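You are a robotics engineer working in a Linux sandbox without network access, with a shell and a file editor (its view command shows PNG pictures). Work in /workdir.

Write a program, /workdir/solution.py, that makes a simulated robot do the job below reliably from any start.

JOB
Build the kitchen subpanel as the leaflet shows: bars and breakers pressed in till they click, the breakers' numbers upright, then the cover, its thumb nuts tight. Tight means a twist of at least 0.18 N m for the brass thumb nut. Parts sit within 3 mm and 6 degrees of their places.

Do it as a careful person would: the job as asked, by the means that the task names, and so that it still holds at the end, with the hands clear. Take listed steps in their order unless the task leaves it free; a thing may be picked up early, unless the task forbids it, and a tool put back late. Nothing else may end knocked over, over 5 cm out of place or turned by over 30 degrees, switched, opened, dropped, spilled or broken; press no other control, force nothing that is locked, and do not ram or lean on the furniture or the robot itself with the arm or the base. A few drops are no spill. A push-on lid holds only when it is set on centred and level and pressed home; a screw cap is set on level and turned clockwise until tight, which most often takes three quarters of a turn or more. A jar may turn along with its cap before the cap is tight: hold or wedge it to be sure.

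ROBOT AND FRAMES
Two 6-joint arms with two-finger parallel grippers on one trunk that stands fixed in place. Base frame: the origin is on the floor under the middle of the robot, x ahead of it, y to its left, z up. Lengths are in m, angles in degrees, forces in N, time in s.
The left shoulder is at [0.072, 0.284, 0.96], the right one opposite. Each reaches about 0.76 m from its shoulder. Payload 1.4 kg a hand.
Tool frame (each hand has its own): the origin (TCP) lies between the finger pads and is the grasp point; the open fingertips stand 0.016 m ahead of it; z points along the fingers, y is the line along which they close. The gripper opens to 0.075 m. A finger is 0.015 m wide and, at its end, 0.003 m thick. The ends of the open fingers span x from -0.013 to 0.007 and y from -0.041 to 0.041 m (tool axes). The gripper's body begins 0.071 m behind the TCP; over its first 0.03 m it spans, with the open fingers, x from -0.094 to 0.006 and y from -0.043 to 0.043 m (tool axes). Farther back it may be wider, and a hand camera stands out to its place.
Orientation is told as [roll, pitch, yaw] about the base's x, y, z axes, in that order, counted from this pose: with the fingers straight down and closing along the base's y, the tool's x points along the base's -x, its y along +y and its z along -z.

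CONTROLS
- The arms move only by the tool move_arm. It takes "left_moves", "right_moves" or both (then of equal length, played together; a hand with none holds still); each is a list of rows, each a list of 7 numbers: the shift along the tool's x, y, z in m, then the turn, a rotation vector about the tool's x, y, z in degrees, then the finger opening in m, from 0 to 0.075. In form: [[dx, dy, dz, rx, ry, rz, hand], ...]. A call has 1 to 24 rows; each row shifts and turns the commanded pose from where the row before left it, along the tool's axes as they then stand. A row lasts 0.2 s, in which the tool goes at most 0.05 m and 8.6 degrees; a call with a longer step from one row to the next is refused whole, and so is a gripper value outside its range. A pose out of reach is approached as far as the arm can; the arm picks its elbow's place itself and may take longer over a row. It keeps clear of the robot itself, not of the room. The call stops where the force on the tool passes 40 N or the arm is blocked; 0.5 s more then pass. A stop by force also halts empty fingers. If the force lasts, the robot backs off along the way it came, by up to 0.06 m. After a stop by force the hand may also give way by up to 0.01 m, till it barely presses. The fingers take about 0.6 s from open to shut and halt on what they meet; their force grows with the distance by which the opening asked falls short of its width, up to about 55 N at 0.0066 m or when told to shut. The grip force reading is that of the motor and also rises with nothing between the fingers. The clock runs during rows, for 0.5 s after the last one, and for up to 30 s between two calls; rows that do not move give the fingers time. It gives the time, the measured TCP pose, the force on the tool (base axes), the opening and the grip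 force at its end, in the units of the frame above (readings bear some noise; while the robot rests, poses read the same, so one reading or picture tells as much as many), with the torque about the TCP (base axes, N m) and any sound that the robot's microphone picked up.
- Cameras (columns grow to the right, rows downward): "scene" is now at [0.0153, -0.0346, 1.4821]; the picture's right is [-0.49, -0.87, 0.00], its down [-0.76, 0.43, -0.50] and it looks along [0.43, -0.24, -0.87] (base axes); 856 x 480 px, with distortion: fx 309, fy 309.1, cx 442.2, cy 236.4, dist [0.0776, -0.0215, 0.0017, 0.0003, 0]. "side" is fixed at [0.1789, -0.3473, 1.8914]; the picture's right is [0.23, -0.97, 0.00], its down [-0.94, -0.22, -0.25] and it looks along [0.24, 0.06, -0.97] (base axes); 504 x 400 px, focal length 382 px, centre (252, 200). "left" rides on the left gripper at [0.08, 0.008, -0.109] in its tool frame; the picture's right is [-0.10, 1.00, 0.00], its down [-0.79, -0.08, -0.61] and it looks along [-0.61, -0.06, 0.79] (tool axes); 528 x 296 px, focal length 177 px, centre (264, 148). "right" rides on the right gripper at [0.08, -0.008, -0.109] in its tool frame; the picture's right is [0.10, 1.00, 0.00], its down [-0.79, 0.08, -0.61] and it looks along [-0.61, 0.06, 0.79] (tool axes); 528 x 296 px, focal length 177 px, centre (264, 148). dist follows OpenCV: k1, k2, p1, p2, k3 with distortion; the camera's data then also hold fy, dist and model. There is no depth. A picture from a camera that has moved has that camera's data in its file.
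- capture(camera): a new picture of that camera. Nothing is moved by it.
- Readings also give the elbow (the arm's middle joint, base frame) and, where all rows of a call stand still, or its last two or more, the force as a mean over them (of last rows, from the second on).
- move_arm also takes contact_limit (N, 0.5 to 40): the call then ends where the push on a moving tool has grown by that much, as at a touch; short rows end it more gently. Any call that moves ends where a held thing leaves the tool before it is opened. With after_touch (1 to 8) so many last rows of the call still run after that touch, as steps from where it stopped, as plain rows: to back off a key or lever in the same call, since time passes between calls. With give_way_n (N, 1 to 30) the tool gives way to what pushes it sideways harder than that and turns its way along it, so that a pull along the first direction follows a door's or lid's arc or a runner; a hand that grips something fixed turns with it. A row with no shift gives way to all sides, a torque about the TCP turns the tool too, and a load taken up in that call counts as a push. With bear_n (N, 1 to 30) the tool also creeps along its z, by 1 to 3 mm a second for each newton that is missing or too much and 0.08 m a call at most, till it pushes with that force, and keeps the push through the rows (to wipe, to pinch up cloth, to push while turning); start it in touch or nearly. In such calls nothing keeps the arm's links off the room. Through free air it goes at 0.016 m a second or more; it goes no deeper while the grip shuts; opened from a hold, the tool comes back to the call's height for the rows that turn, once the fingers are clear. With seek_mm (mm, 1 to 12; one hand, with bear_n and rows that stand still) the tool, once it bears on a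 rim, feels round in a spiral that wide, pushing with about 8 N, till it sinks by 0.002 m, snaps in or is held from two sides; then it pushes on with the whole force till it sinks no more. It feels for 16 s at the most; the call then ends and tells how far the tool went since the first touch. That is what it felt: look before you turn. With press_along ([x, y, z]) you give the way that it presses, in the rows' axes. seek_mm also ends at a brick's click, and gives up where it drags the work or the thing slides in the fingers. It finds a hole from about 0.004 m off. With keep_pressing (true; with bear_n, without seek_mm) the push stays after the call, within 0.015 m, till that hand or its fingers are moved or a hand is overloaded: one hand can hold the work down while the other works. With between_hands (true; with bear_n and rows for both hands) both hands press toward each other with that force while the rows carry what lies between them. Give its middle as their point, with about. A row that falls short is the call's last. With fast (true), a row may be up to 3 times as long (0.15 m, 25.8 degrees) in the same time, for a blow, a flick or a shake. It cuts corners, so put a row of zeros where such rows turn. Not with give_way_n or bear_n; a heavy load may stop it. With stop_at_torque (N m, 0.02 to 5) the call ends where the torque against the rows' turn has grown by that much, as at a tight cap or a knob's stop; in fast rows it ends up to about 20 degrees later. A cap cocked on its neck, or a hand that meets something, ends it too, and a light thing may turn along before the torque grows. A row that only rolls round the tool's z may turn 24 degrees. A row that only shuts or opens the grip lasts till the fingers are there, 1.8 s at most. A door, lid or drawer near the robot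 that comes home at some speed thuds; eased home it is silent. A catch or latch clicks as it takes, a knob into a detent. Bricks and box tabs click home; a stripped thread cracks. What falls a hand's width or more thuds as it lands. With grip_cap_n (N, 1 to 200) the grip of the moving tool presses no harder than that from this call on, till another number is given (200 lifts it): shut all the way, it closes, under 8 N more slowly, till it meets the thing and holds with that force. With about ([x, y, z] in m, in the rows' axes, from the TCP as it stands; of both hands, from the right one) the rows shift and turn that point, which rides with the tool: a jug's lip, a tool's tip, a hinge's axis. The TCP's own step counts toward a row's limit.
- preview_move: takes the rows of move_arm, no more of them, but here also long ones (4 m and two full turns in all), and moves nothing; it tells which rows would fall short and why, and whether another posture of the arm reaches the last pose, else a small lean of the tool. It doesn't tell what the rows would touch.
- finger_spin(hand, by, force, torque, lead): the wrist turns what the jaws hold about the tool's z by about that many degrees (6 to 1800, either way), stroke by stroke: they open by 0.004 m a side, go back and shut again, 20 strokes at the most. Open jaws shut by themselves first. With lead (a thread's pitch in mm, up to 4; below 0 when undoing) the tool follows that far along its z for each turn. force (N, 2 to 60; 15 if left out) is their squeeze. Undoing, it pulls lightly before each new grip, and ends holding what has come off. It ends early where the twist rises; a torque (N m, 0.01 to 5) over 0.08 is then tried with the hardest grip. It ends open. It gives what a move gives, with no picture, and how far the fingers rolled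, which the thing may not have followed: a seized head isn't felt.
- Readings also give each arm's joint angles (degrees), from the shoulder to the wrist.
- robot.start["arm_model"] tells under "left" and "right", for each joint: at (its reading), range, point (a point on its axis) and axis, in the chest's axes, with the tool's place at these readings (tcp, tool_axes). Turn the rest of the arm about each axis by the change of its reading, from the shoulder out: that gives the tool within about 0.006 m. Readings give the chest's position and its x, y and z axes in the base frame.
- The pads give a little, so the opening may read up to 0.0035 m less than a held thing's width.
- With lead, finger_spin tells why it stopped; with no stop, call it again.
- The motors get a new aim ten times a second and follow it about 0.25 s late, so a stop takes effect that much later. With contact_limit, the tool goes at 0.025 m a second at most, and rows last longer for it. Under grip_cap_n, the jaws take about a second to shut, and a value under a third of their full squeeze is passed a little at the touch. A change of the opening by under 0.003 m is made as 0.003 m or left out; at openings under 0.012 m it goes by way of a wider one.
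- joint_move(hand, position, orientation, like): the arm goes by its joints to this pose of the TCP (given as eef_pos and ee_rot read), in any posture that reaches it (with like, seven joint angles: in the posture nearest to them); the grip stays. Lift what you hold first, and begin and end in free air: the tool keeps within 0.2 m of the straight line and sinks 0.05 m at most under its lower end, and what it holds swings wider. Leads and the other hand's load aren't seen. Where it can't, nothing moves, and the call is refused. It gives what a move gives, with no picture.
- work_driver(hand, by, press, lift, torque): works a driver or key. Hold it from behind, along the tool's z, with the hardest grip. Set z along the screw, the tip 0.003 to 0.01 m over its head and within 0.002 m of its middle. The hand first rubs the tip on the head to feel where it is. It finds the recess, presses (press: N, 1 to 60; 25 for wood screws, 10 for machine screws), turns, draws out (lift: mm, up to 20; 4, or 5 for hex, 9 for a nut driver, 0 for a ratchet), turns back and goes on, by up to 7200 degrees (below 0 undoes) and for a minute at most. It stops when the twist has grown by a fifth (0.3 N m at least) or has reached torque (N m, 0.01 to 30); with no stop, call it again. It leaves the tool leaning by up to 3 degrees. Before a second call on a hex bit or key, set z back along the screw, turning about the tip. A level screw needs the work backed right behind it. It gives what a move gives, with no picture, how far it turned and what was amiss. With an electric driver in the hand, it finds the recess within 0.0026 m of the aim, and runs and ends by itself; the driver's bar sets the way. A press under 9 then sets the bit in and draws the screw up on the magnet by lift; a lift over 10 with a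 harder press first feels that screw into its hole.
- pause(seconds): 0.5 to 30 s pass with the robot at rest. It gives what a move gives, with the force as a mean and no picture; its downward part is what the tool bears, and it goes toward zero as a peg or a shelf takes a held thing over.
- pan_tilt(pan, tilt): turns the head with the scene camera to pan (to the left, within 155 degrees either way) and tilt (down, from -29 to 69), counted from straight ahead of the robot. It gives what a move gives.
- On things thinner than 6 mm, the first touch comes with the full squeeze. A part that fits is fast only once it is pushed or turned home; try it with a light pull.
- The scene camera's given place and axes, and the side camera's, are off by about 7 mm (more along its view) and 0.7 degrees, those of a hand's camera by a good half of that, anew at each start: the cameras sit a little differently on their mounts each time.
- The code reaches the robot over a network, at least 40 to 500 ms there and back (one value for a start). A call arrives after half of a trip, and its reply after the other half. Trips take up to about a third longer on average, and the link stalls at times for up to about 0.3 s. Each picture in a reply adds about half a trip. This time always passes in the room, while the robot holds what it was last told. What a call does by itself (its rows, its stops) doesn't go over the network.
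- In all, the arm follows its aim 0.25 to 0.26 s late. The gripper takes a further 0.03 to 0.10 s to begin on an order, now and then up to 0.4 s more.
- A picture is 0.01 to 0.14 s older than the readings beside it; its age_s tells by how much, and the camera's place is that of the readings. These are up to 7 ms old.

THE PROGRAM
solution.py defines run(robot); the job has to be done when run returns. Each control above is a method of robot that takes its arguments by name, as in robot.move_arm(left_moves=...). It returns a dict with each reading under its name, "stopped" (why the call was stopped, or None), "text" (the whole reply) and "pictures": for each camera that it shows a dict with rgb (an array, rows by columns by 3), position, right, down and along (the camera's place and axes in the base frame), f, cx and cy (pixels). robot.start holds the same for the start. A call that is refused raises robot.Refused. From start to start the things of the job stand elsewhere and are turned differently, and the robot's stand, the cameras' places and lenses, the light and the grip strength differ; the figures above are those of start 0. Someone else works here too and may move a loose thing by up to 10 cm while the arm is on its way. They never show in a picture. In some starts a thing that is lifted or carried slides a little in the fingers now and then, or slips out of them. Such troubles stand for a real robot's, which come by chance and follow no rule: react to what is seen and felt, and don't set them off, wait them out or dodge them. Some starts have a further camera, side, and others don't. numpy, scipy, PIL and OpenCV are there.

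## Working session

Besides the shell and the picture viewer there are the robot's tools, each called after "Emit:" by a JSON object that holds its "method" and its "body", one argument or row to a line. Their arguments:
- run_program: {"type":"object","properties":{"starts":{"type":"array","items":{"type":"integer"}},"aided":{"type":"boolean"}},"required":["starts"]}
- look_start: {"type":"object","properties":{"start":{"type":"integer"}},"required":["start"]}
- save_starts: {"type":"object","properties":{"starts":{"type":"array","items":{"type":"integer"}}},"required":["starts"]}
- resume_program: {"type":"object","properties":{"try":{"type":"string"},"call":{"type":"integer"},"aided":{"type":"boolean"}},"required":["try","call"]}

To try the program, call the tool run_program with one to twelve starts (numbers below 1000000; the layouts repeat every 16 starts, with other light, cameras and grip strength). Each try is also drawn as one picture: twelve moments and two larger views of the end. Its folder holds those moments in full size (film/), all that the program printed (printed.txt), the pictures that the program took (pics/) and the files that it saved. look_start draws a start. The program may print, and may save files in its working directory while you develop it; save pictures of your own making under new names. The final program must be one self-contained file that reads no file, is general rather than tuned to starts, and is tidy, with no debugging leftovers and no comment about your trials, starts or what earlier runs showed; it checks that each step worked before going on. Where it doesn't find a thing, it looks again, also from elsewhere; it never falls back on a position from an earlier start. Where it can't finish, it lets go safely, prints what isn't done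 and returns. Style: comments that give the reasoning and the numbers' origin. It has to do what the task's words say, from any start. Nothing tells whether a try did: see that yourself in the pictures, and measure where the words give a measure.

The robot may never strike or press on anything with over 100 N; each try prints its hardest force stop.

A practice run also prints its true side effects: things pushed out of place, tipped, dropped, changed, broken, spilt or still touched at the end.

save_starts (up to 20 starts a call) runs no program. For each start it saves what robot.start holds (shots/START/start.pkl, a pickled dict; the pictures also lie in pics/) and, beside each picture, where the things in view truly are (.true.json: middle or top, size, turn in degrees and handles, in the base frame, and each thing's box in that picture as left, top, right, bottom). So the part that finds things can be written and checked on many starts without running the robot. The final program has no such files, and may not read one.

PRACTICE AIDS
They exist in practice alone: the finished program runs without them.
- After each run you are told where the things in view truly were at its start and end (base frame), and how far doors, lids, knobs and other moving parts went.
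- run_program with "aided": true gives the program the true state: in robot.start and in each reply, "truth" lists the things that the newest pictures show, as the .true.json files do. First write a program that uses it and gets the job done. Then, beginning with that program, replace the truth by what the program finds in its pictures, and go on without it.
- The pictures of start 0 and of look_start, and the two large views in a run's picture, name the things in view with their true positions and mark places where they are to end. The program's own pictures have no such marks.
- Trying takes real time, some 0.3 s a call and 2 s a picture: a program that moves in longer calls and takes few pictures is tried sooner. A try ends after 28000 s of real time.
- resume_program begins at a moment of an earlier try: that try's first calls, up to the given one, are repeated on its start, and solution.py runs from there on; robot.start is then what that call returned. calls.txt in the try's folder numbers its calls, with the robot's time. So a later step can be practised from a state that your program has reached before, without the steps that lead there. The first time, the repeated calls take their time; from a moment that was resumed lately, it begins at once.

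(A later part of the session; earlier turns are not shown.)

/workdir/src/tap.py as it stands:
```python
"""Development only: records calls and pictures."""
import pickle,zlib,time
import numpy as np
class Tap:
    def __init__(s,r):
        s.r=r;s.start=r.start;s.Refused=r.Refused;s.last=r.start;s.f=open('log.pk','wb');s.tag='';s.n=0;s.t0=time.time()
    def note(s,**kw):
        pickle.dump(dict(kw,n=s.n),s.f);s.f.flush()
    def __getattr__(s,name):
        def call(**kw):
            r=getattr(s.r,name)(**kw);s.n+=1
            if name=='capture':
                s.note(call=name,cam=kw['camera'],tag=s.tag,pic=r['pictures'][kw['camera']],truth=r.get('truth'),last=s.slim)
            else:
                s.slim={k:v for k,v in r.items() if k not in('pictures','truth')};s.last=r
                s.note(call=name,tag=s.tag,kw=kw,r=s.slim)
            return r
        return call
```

```bash
cd /workdir && ls && wc -l src/*.py && cat src/kin.py src/arm.py
```

```text
__pycache__
ba0.py
boxfits.pkl
boxfits2.pkl
boxfits3.pkl
brkviews.pkl
data
dev.py
fingers.pkl
fitbox.py
fitbrk.py
h1.npy
h2.npy
mkdata.py
mm.py
mont.py
mounts.pkl
o1
o2
pics
pl.py
runs
shots
sol_main.py
solution.py
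src
start0
t1.py
t2.py
t_kin.py
tdet.py
tplan.py
tr.py
tri.pkl
up.py
v
vdet.py
zoom.py
  179 src/arm.py
   43 src/cam.py
  142 src/cell.py
  138 src/colours.py
   39 src/devlog.py
  148 src/edges.py
   69 src/explore.py
   71 src/grips.py
   58 src/hand.py
  101 src/kin.py
   64 src/lab.py
   48 src/parts.py
  108 src/plan.py
  121 src/room.py
  167 src/search.py
  126 src/shapes.py
   18 src/tap.py
  225 src/work.py
 1865 total
import functools

import numpy as np
import cv2
import scipy.linalg
from scipy.spatial.transform import Rotation

rad = np.radians


def rot(axis, angle):
    """Rotation matrix (or a stack of them) about axis 0, 1 or 2."""
    angle = np.asarray(angle, float)
    R = np.zeros(angle.shape + (3, 3))
    i, j = (axis + 1) % 3, (axis + 2) % 3
    R[..., axis, axis] = 1
    R[..., i, i] = R[..., j, j] = np.cos(angle)
    R[..., j, i] = np.sin(angle)
    R[..., i, j] = -np.sin(angle)
    return R


def pose(p=(0, 0, 0), R=None):
    p = np.asarray(p, float)
    R = np.eye(3) if R is None else np.asarray(R, float)
    T = np.zeros(np.broadcast_shapes(p.shape[:-1], R.shape[:-2]) + (4, 4))
    T[..., :3, :3], T[..., :3, 3], T[..., 3, 3] = R, p, 1
    return T


def inv(T):
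    Rt = np.swapaxes(T[..., :3, :3], -1, -2)
    return pose(-(Rt @ T[..., :3, 3:])[..., 0], Rt)


def apply(T, P):
    return np.asarray(P) @ np.swapaxes(T[..., :3, :3], -1, -2) + (T[:3, 3] if T.ndim == 2 else T[..., None, :3, 3])


def expm(v):
    return cv2.Rodrigues(np.asarray(v, float))[0]


def logm(R):
    return Rotation.from_matrix(R).as_rotvec()


def twist(v):
    return pose(v[:3], expm(v[3:6]))


DOWN = np.diag([-1.0, 1.0, -1.0])
BASE = {"left": np.array([0.06, 0.3, 0.96]), "right": np.array([0.06, -0.3, 0.96])}
SHOULDER, UPPER, FORE, WRIST, HAND, CRANK = 0.02, 0.264, (0.245, 0.06), 0.074, 0.1663, 0.044
LOW = rad([-148, -88, -88, -178, -88, -118])
HIGH = rad([148, 118, 85, -2, 88, 118])


def joints_of(hand, reading):
    q = np.asarray(reading, float)
    s = 1 if hand == "right" else -1
    return rad([s * q[0], q[1], q[3] - 90, q[4] - 90, -s * (q[5] - 90), -s * q[6]])


def chain(hand, a):
    """Frames of the six joints and of the tool."""
    a = np.asarray(a, float)
    steps = [(BASE[hand], 2), ((SHOULDER, 0, 0), 1), ((0, 0, UPPER), 1), ((FORE[0], 0, FORE[1]), 1),
             ((0, 0, -WRIST), 0), ((0, 0, 0), 2)]
    T, out = np.eye(4), []
    for k, (p, axis) in enumerate(steps):
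        T = T @ pose(p, rot(axis, a[..., k]))
        out.append(T)
    return out + [T @ pose((-CRANK, 0, -HAND), DOWN)]


def forward(hand, a):
    return chain(hand, a)[-1]


def inverse(hand, T):
    """Joint angles for tool poses, and the reach left over in m (below 0: out of reach)."""
    R = T[..., :3, :3] @ DOWN
    W = T[..., :3, 3] + R @ np.array([CRANK, 0, HAND]) - BASE[hand]
    a1 = np.arctan2(W[..., 1], W[..., 0])
    M = rot(2, -a1) @ R
    a5 = -np.arcsin(np.clip(M[..., 1, 2], -1, 1))
    phi = np.arctan2(M[..., 0, 2], M[..., 2, 2])
    a6 = np.arctan2(M[..., 1, 0], M[..., 1, 1])
    r = np.hypot(W[..., 0], W[..., 1]) - SHOULDER + WRIST * np.sin(phi)
    z = W[..., 2] + WRIST * np.cos(phi)
    fore, d = np.hypot(*FORE), np.hypot(r, z)
    bend = np.arccos(np.clip((d * d - UPPER ** 2 - fore ** 2) / (2 * UPPER * fore), -1, 1))
    a2 = np.arctan2(r, z) - np.arctan2(fore * np.sin(bend), UPPER + fore * np.cos(bend))
    a3 = bend - np.arctan2(*FORE)
    return np.stack([a1, a2, a3, phi - a2 - a3, a5, a6], -1), UPPER + fore - d


def tool_pose(reply, hand):
    R = Rotation.from_euler("xyz", reply[hand + "_ee_rot"], degrees=True).as_matrix() @ DOWN
    return pose(reply[hand + "_eef_pos"], R)
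from parts import *

# Joint 1 has this much slack between motor and link.
SLACK = rad([0.15, 0, 0, 0, 0, 0])
# The joints' stiffness (N m a radian), from pressing on the bench, and how far each may jump when it breaks loose.
STIFFNESS, JUMP = np.array([80, 80, 80, 20, 10, 10]), rad([0.08, 0.3, 0.3, 0.1, 0.1, 0.1])
SUBSETS = np.indices((2,) * 6).reshape(6, -1).T.astype(bool)


def friction(q):
    """How far friction holds each joint behind its command. That of joints 2 and 4 grows with the weight they bear."""
    fore, hand = q[1] + q[2], q[1] + q[2] + q[3]
    load = 0.98 * np.sin(q[1]) + 0.54 * np.cos(fore) + 0.13 * np.sin(fore) - 0.19 * np.sin(hand)
    return rad([0.16, 0.12 + 0.5 * abs(load), 0.38, 0.17 + 0.3 * abs(np.sin(hand)), 0.35, 0.3])


def offset(A, B, point):
    """The shift of a point and the turn, in the base's axes, from pose A to pose B."""
    return np.r_[apply(B, point) - apply(A, point), logm(B[:3, :3] @ A[:3, :3].T)]


class Setback(Exception):
    """A step did not go as meant; what is held has to be put down, and the bench looked at anew."""


class Arm:
    """One arm: turns its readings into true poses, and true poses into rows of move_arm."""

    def __init__(self, robot, hand):
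        self.robot, self.hand, self.mount = robot, hand, mount(hand)
        # Unknown and learnt from pictures: six joint offsets and the shift of the arm's base.
        self.bias, self.doubt = np.zeros(9), np.diag(np.r_[rad([2.0] * 6), [0.015] * 3] ** 2)
        self.fix, self.play, self.clicks = np.eye(4), np.zeros(6), 0
        self.read = self.aim = inverse(hand, tool_pose(robot.start, hand))[0]
        self.take(robot.start)
        self.opening = min(self.width, 0.075)

    def take(self, reply):
        read = inverse(self.hand, tool_pose(reply, self.hand))[0]
        self.play = np.clip(self.play + read - self.read, -SLACK, SLACK)
        self.read, self.reply, self.width = read, reply, reply[self.hand + "_gripper_width"]
        self.force = np.array(reply.get(self.hand + "_mean force", reply[self.hand + "_ft_force"]))

    def joints(self):
        return self.read - self.play + self.bias[:6]

    def place(self, joints):
        return self.fix @ pose(self.bias[6:]) @ forward(self.hand, joints)

    def tool(self):
        return self.place(self.joints())

    def solve(self, T):
        return inverse(self.hand, inv(self.fix @ pose(self.bias[6:])) @ T)

    def picture(self):
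        cam = Camera(self.robot, self.hand)
        cam.T = self.tool() @ self.mount
        hide_gripper(cam, self.mount, self.width)
        return cam

    def learn(self, eye, spread):
        """Kalman update of the bias from a camera pose that a picture of the box gave."""
        def expected(bias):
            return pose(bias[6:]) @ forward(self.hand, self.read - self.play + bias[:6]) @ self.mount

        def gap(A, B):
            return np.r_[(inv(A) @ B)[:3, 3], logm(A[:3, :3].T @ B[:3, :3])]

        T = expected(self.bias)
        J = np.array([gap(T, expected(self.bias + 1e-5 * e)) / 1e-5 for e in np.eye(9)]).T
        # What constant offsets don't explain: about 1 mm and 0.2 degrees.
        S = J @ self.doubt @ J.T + spread + np.diag(np.r_[[0.001] * 3, rad([0.2] * 3)] ** 2)
        K = self.doubt @ J.T @ np.linalg.inv(S)
        self.bias, self.doubt = self.bias + K @ gap(T, eye), self.doubt - K @ S @ K.T

    def believe(self, eye):
        """Takes a camera pose seen in a picture as the truth for the moves close by."""
        self.fix = eye @ inv(self.tool() @ self.mount) @ self.fix

    def rows(self, joints, shift, turn):
        """How many rows of this shift (m) and turn (degrees) each step between the joint angles takes."""
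        T = forward(self.hand, joints)
        D = inv(T[:-1]) @ T[1:]
        return np.maximum(np.linalg.norm(D[:, :3, 3], axis=1) / shift, np.linalg.norm(logm(D[:, :3, :3]), axis=1) / rad(turn))

    def follow(self, joints, speed=0.2, touch=False):
        """Runs through true joint angles at this speed (m/s) at most; with touch, the way may end against something."""
        way = np.array([self.joints()] + list(joints))
        fine = np.concatenate([way[:1]] + [np.linspace(a, b, 25)[1:] for a, b in zip(way, way[1:])])
        rows = np.r_[0, np.cumsum(self.rows(fine, 0.2 * speed, 7.5) + 1e-9)]
        marks = np.linspace(0, rows[-1], int(rows[-1]) + 2)
        way = np.stack([np.interp(marks, rows, column) for column in fine.T], 1)
        # Each moving joint is led by its friction and slack; one that is to stay keeps its command.
        lead, aims = np.zeros(6), [self.aim]
        for k in range(1, len(way)):
            step = way[min(k + 1, len(way) - 1)] - way[k - 1]
            lead = np.where(np.abs(step) > rad(0.06), np.sign(step), lead)
            aims.append(np.where(lead == 0, self.aim + way[k] - way[0], way[k] - self.bias[:6] + lead * (friction(way[k]) + SLACK)))
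        self.drive(aims, lead, touch)

    def drive(self, aims, lead, touch=False):
        """Runs the aims, and then works out where the command stands: it drifts by about 0.3 mm per root of mm moved."""
        before = self.read
        self.command(aims)
        band, moved = friction(self.read), self.read - before
        # In free air each joint is inside its friction band, and one that has moved as it was led is near the edge.
        lag = np.clip(aims[-1] - self.read, -band, band)
        lag += 0.6 * (moved * lead > rad(0.12)) * (lead * band - lag)
        self.aim = aims[-1] if touch else self.read + lag

    def nudge(self, T, about, weights):
        """One short move towards T, as judged at the point about (tool frame) with weights for x, y, z and the three turns.

        Turning a joint round takes its command through the friction band, and that way adds drift. So of all subsets
        of the joints the one with the least expected miss moves."""
        q, now, band = self.joints(), self.tool(), friction(self.read)
        near = self.place(q + 1e-5 * np.eye(6))
        J = np.array([offset(now, B, about) * weights for B in near]).T / 1e-5
        want, best = offset(now, T, about) * weights, (np.inf,)
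        for subset in SUBSETS:
            A = J * subset
            step = np.linalg.solve(A.T @ A + 1e-4 * np.eye(6), A.T @ want)
            lead = np.sign(step) * subset
            extra = subset * (lead * (band + SLACK) - self.play - self.aim + self.read)
            way = np.linalg.norm((step + extra) @ (near - now)[:, :3, 3]) / 1e-5
            cost = ((J @ step - want) ** 2).sum() + 2e-4 * min(way, 0.02) + ((0.2 * J * extra) ** 2 + (A * JUMP) ** 2).sum()
            if cost < best[0]:
                best = cost, step + extra, lead
        self.drive(np.linspace(self.aim, self.aim + best[1], 3), best[2])

    def command(self, aims, shift=0.048):
        """Sends joint aims as rows, split to stay within this shift and within what move_arm takes (0.05 m, 8.6 degrees)."""
        pieces = self.rows(np.array(aims), shift, 8.3).astype(int) + 1
        T = forward(self.hand, np.concatenate([aims[:1]] + [np.linspace(a, b, n + 1)[1:] for a, b, n in zip(aims, aims[1:], pieces)]))
        self.send([[*D[:3, 3], *np.degrees(logm(D[:3, :3])), self.opening] for D in inv(T[:-1]) @ T[1:]])

    def send(self, moves, **options):
        for k in range(0, len(moves), 24):
            self.take(self.robot.move_arm(**{self.hand + "_moves": np.array(moves[k:k + 24], float).tolist()}, **options))
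            self.clicks += "snap" in str(self.reply.get("heard"))
            if self.reply["stopped"]:
                self.aim = self.read
                raise Setback("the arm stopped: " + self.reply["stopped"])

    def line(self, *poses, speed=0.1, touch=False):
        """Moves the tool along straight lines through true poses."""
        steps, start = [], self.tool()
        for T in poses:
            shift, turn = T[:3, 3] - start[:3, 3], logm(start[:3, :3].T @ T[:3, :3])
            n = int(max(np.linalg.norm(shift) / 0.01, np.linalg.norm(turn) / rad(4))) + 1
            steps += [pose(start[:3, 3] + shift * k / n, start[:3, :3] @ expm(turn * k / n)) for k in range(1, n + 1)]
            start = T
        self.follow(self.solve(np.array(steps))[0], speed, touch)

    def settle(self, T, within, about=(0, 0, 0.011), height=0.4, turn=0.04, tries=4):
        """Short moves till a point of the tool is where it would be at T; misses in height and turn count by these factors."""
        weights = np.array([1, 1, height, turn, turn, turn])
        for _ in range(tries):
            miss = np.linalg.norm(offset(self.tool(), T, about) * weights)
            if miss < within:
                break
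            self.line(T) if miss > 0.008 else self.nudge(T, about, weights)

    def push(self, force, about, joints, speed=0.05):
        """Sets the command off from these joint readings so that the soft joints bear on a point (tool frame) with a force."""
        near = self.place(self.joints() + 1e-5 * np.eye(6))
        bend = (apply(near, [about])[:, 0] - apply(self.tool(), about)) / 1e-5 @ force / STIFFNESS
        aim = joints + bend + np.clip(bend, -friction(joints), friction(joints))
        self.command([self.aim, aim, aim, aim], 0.2 * speed)
        self.aim = aim

    def relax(self):
        """Takes the command back to where the tool is, so that it doesn't spring when the fingers open."""
        self.drive([self.aim, self.read], np.zeros(6), True)

    def grip(self, opening, **options):
        self.opening = float(np.clip(opening, 0, 0.075))
        self.send([[0] * 6 + [self.opening]], **options)
```

```bash
cd /workdir && cat src/work.py && cat sol_main.py && cat solution.py
```

```text
from plan import *


def widest(cell, thing, tools, width, most=0.02):
    """The widest opening, up to most beyond the thing's width, at which the gripper keeps clear at these poses."""
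    openings = np.minimum(width + np.arange(most, 0.005, -0.002), 0.075)
    gaps = [hand_gap(np.array(tools), opening, cell.solids(thing)[1:]).min() for opening in openings]
    return openings[np.argmax(np.minimum(gaps, 0.004) + 0.3 * openings)]


def look_closely(cell, arm, thing):
    """Brings the map of a thing and its neighbours, and the tool's place among them, up to date."""
    cam = arm.picture()
    located = cell.locate(arm, cam)
    if not examine(cell, arm, cam, thing):
        thing.sure = False
        if not examine(cell, arm, cam, thing, 0.13):
            return False
    # That the thing rests on the bench tells the camera's height and tilt, also where the box is out of sight.
    shapes, things = cell.scene(cam, arm)
    k = things.index(thing)
    fit = Fit(cam, shapes, [k, 0] if located else [k], [k], diagonal(loose(0.002, 0.3), planar(thing.T, 0.003, rad(2))), BENCH, False)
    thing.T = fit.things[k][1]
    arm.believe(cam.T)
    note("close", "located" if located else "", cell.last_locate[0], "%.2f" % cell.last_locate[1], fmt(cell.last_locate[2][:3]), fmt(fit.x[:3] * 1e3))  #dev
    for other in cell.things:
        if other is not thing and other.T is not None and not other.home and np.linalg.norm(other.middle - thing.middle) < 0.13:
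            old = other.T
            if cell.refit(arm, cam, other, 0.003, 3).share.max() < 0.45:
                other.T = old
    return True


def take(cell, arm, thing, g):
    """Picks a thing up with its grasp number g. Returns False if a look shows that the plan no longer holds."""
    G, width, planned = thing.kind.tools[g], thing.kind.widths[g], thing.T
    arm.grip(widest(cell, thing, [planned @ G], width))
    cell.travel(arm, arm.solve(lookout(planned @ G))[0])
    if not look_closely(cell, arm, thing):
        look_again(cell, arm, thing, thing.middle)
        return False
    thing.T = min(thing.T @ thing.kind.turns, key=lambda T: np.linalg.norm(T - planned))
    T = thing.T @ G
    opening = widest(cell, thing, [T], width)
    if (np.linalg.norm((T - planned @ G)[:3, 3]) > 0.015 or np.linalg.norm((T - planned @ G)[:3, :3]) > 0.3
            or not np.isfinite(strain(*arm.solve(T), 0.5)) or hand_gap(T[None], opening, cell.solids(thing)[1:])[0] < 0):
        note("replan", fmt(six(inv(planned) @ thing.T)), strain(*arm.solve(T), 0.5))  #dev
        return False
    arm.grip(opening)
    height = max(0.012, thing.middle[2] * 2 - BENCH - T[2, 3] + 0.018)
    arm.line(up(T, min(height, 0.035)), speed=0.06)
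    arm.settle(up(T, min(height, 0.035)), 0.0018, height=0.2, tries=3)
    arm.line(T, speed=0.04)
    arm.settle(T, 0.0018, height=0.8, tries=3)
    miss = six(inv(T) @ arm.tool())  #dev
    arm.grip(0)
    note("gripped", fmt(miss), "w %.1f of %.1f, open %.0f" % (arm.width * 1e3, width * 1e3, opening * 1e3))  #dev
    # The pads give by up to 3.5 mm.
    if not -0.005 < arm.width - width < 0.002:
        thing.sure = False
        arm.grip(opening)
        arm.line(up(T, 0.035))
        return False
    cell.held, cell.grasp, cell.carrier = thing, inv(thing.T) @ arm.tool(), arm
    cell.grasp = cell.grasp @ pose((0, (inv(cell.grasp) @ G)[1, 3], 0))
    arm.line(up(arm.tool(), 0.03))
    return True


def align(cell, arm, T, within, turn=0.03, tries=6):
    """Brings the held thing to pose T by pictures of it and of the box."""
    weights = np.array([1, 1, 0.25, turn, turn, turn])
    for k in range(tries):
        foot = inv(cell.grasp)[:3, 3]
        arm.settle(T @ cell.grasp, 0.8 * within, foot, 0.25, turn, 3)
        cam, before = arm.picture(), cell.grasp
        fit = cell.refit_held(arm, cam)
        located = cell.locate(arm, cam)
        miss = offset(T, arm.tool() @ inv(cell.grasp), (0, 0, 0))
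        note("align", fmt(miss * [1e3, 1e3, 1e3, 57, 57, 57]), "held %.2f" % fit.share.max(), fmt(six(inv(before) @ cell.grasp)), cell.last_locate[0], "%.2f" % cell.last_locate[1], fmt(cell.last_locate[2][:3]))  #dev
        cell.scene(cam, arm); show(cell, cam, [cell.held.T], cell.held)  #dev
        if np.linalg.norm(miss * weights) < within:
            break


def carry(cell, arm, T, within):
    cell.travel(arm, arm.solve(T @ cell.grasp)[0])
    align(cell, arm, T, within)


def touch_down(cell, arm, T, force=1.5):
    """Lowers the held thing to pose T and lets it bear lightly. Returns where it then is, in the frame of T."""
    arm.line(T @ cell.grasp, speed=0.03, touch=True)
    arm.push((0, 0, -force), inv(cell.grasp)[:3, 3], arm.read)
    arm.relax()
    miss = inv(T) @ arm.tool() @ inv(cell.grasp)
    note("down", fmt(offset(T, T @ miss, (0, 0, 0)) * [1e3, 1e3, 1e3, 57, 57, 57]))  #dev
    return miss


def let_go(cell, arm, T):
    """Opens the fingers on the held thing, which comes to rest at T, and draws the hand away."""
    thing, tool = cell.held, arm.tool()
    arm.grip(widest(cell, thing, [tool], arm.width + 0.001, 0.012))
    cell.held, thing.T = None, T
    arm.line(up(back(tool, 0.012), 0.012), lookout(tool), speed=0.08)


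def put_down(cell, arm, T):
    """Sets the held thing on the bench at pose T."""
    carry(cell, arm, up(T, 0.02), 0.004)
    shift = (T @ touch_down(cell, arm, T) - T)[:3, 3]
    let_go(cell, arm, pose(shift * (1, 1, 0)) @ T)


def fingertip(cell, arm, point, solids):
    """The best pose of the shut gripper that puts its lowest point on a point."""
    rng = np.random.default_rng(0)
    n, away = 3000, np.arctan2(*(point - BASE[arm.hand])[1::-1])
    # The hand leans about its closing axis, so that both fingers bear.
    R = rot(2, away + rng.uniform(-1, 1, n) + np.pi * rng.integers(2, size=n)) @ rot(1, rng.uniform(-0.9, 0.9, n)) @ DOWN
    low = ((R @ FINGERS[:, :3].T)[:, 2] - FINGERS[:, 3]).argmin(1)
    tools = pose(point - (R @ (FINGERS[low, :3] * (1, 0, 1))[..., None])[..., 0] + FINGERS[low, 3:4] * (0, 0, 1), R)
    cost = strain(*arm.solve(tools)) + strain(*arm.solve(up(tools, -0.06))) + 3 * (1 + R[:, 2, 2])
    cost += np.abs(arm.solve(tools)[0] - arm.joints()).max(1) * 0.2 + np.abs(arm.solve(tools)[0][:, 4])
    best = np.argsort(cost)[:200]
    cost = cost[best] + crowding(hand_gap(up(tools[best], 0.005), 0.0, solids))
    return tools[best[cost.argmin()]], cost.min()


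def press(cell, arm, thing, S, spot, slant):
    """Presses a part into its seat S with the shut fingertips on a spot of it, till it clicks."""
    T, cost = fingertip(cell, arm, apply(S, spot), cell.solids())
    arm.grip(0)
    cell.travel(arm, arm.solve(up(T, 0.025))[0])
    cam = arm.picture()
    cell.locate(arm, cam)
    thing.T = S
    fit = cell.refit(arm, cam, thing, 0.002, 2, 3)
    note("seated", fmt(six(inv(S) @ thing.T)), "%.2f" % fit.share.max(), "cost %.1f lean %.0f" % (cost, np.degrees(np.arccos(-T[2, 2]))))  #dev
    show(cell, cam, [thing.T], thing)  #dev
    tip = apply(inv(T), apply(S, spot))
    T = pose(apply(thing.T, spot) - apply(S, spot)) @ T
    arm.line(up(T, 0.005), speed=0.05)
    arm.settle(up(T, 0.005), 0.0012, tip, 0.25, 0.01)
    arm.line(T, speed=0.02, touch=True)
    clicks, joints = arm.clicks, arm.solve(T)[0] - arm.bias[:6]
    try:
        for force in (2, 5, 8, 12, 16, 20, 24, 28, 32, 36):
            arm.push(force * (S[:3, :3] @ slant), tip, joints)
            note("press", force, fmt((apply(arm.tool(), tip) - apply(T, tip)) * 1e3), fmt(arm.force), arm.reply.get("heard"), "%.0f mm" % np.linalg.norm(1e3 * (forward(arm.hand, arm.aim) - forward(arm.hand, arm.read))[:3, 3]))  #dev
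            if arm.clicks > clicks:
                break
    finally:
        arm.relax()
        arm.line(up(arm.tool(), 0.025))
    return arm.clicks > clicks


def fit_bar(cell, arm, thing, S, goal):
    carry(cell, arm, up(goal, 0.016), 0.004)
    for _ in range(5):
        align(cell, arm, up(goal, 0.009), 0.0013)
        if (goal @ touch_down(cell, arm, goal) - goal)[2, 3] < 0.003:
            break
        arm.line(up(goal, 0.012) @ cell.grasp)
    let_go(cell, arm, S)
    return press(cell, arm, thing, S, (0, 0, 0.023), (0.1, 0.2 * (1 if arm.hand == "right" else -1), -1))


def fit_breaker(cell, arm, thing, S, goal):
    """A breaker's neighbours leave it 0.8 mm. So it goes in rolled: low edge first, then sliding down one of them."""
    half, top = thing.kind.size[1] / 2, 0.0603
    sides = [np.sign(y) for y in ((inv(S) @ t.T)[1, 3] for t in cell.things if t.home and "breaker" in t.name) if abs(y) < half + 0.03]
    side, solids = sides[0] if sides else 0, cell.solids()
    free = next(h for h in np.arange(0, 0.02, 0.001) if hand_gap(up(S, h)[None] @ cell.grasp, arm.width + 0.008, solids)[0] > 0.001)

    def rolled(depth, roll, gap):
        """The pose with the low edge so deep under the neighbour's top, and the face so far from that one's edge."""
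        edge = pose((0, side * half, 0))
        return S @ pose((0, side * (0.0008 - gap - max(depth, 0) * np.tan(rad(roll))), top - depth)) @ edge @ pose((0, 0, 0), rot(0, -side * rad(roll))) @ inv(edge)

    carry(cell, arm, rolled(-0.012, 7, 0.004) if sides else up(S, 0.02), 0.0013)
    if sides:
        arm.line(*[rolled(*step) @ cell.grasp for step in ((0.002, 7, 0.004), (0.003, 7, -0.001), (0.016, 3, -0.0005), (0.024, 2, 0))], speed=0.02, touch=True)
        miss = inv(rolled(0.024, 2, 0)) @ arm.tool() @ inv(cell.grasp)
        note("between", fmt(six(miss)), fmt(arm.force))  #dev
    arm.line(up(S, free) @ cell.grasp, speed=0.03, touch=True)
    note("breaker down", free, fmt(six(inv(up(S, free)) @ arm.tool() @ inv(cell.grasp))), fmt(arm.force))  #dev
    let_go(cell, arm, S)
    return press(cell, arm, thing, S, (0.006, 0, top), (0.3, 0, -1))


def install(cell, name, S):
    """Brings one part of this name to its seat S, planning anew after every step."""
    goals, fees = goals_for(name, S)
    for _ in range(12):
        options = [(*plan(cell, t, goals, fees), t) for t in cell.things if t.name == name and not t.home and t.T is not None]
        cost, steps, thing = min(options, key=lambda option: option[0])
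        if steps is None:
            return False
        note("plan", name, "%.1f" % cost, desc(thing, steps))  #dev
        save(cell, name)  #dev
        arm, g, thing.T, goal = steps[0]
        if not take(cell, arm, thing, g):
            continue
        if len(steps) > 1:
            put_down(cell, arm, goal)
            continue
        done = FITTERS[name.split()[-1]](cell, arm, thing, S, goal)
        thing.T, thing.home = S, True
        return done
    return False


FITTERS = dict(bar=fit_bar, breaker=fit_breaker)
STOCK = [name for name in TELLTALE for part, _ in LEAFLET if part == name]


def begin(cell):
    cell.things = [Thing(name) for name in STOCK]
    cams = [find_box(cell)]
    for arm in cell.arms:
        cams += cell.calibrate(arm)
    survey(cell, cams)
import sys,os,pickle,traceback
os.environ['OPENBLAS_NUM_THREADS']='1'
sys.path[:0]=['/workdir/src','/workdir']
from work import *
from tap import Tap
def run(robot):
    cv2.setNumThreads(1)
    D.robot=robot=Tap(robot);C=Cell(robot)
    begin(C)
    note('missing',[t.name for t in C.things if t.T is None],loud=True)
    try:
        for name,S in LEAFLET[:12]:
            note(name,install(C,name,C.box@S),loud=True)
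    except Exception: note(traceback.format_exc()[-900:],loud=True)
import sys,os,pickle,traceback
os.environ['OPENBLAS_NUM_THREADS']='1'
sys.path[:0]=['/workdir/src','/workdir']
from work import *
from tap import Tap
def run(robot):
    cv2.setNumThreads(1)
    D.robot=robot=Tap(robot);C=restore(robot,'016_start1',56)
    for a in C.arms: a.aim=a.read
    try:
        for name,S in LEAFLET[:3]:
            note(name,install(C,name,C.box@S),loud=True)
    except Exception: note(traceback.format_exc()[-500:],loud=True)
```

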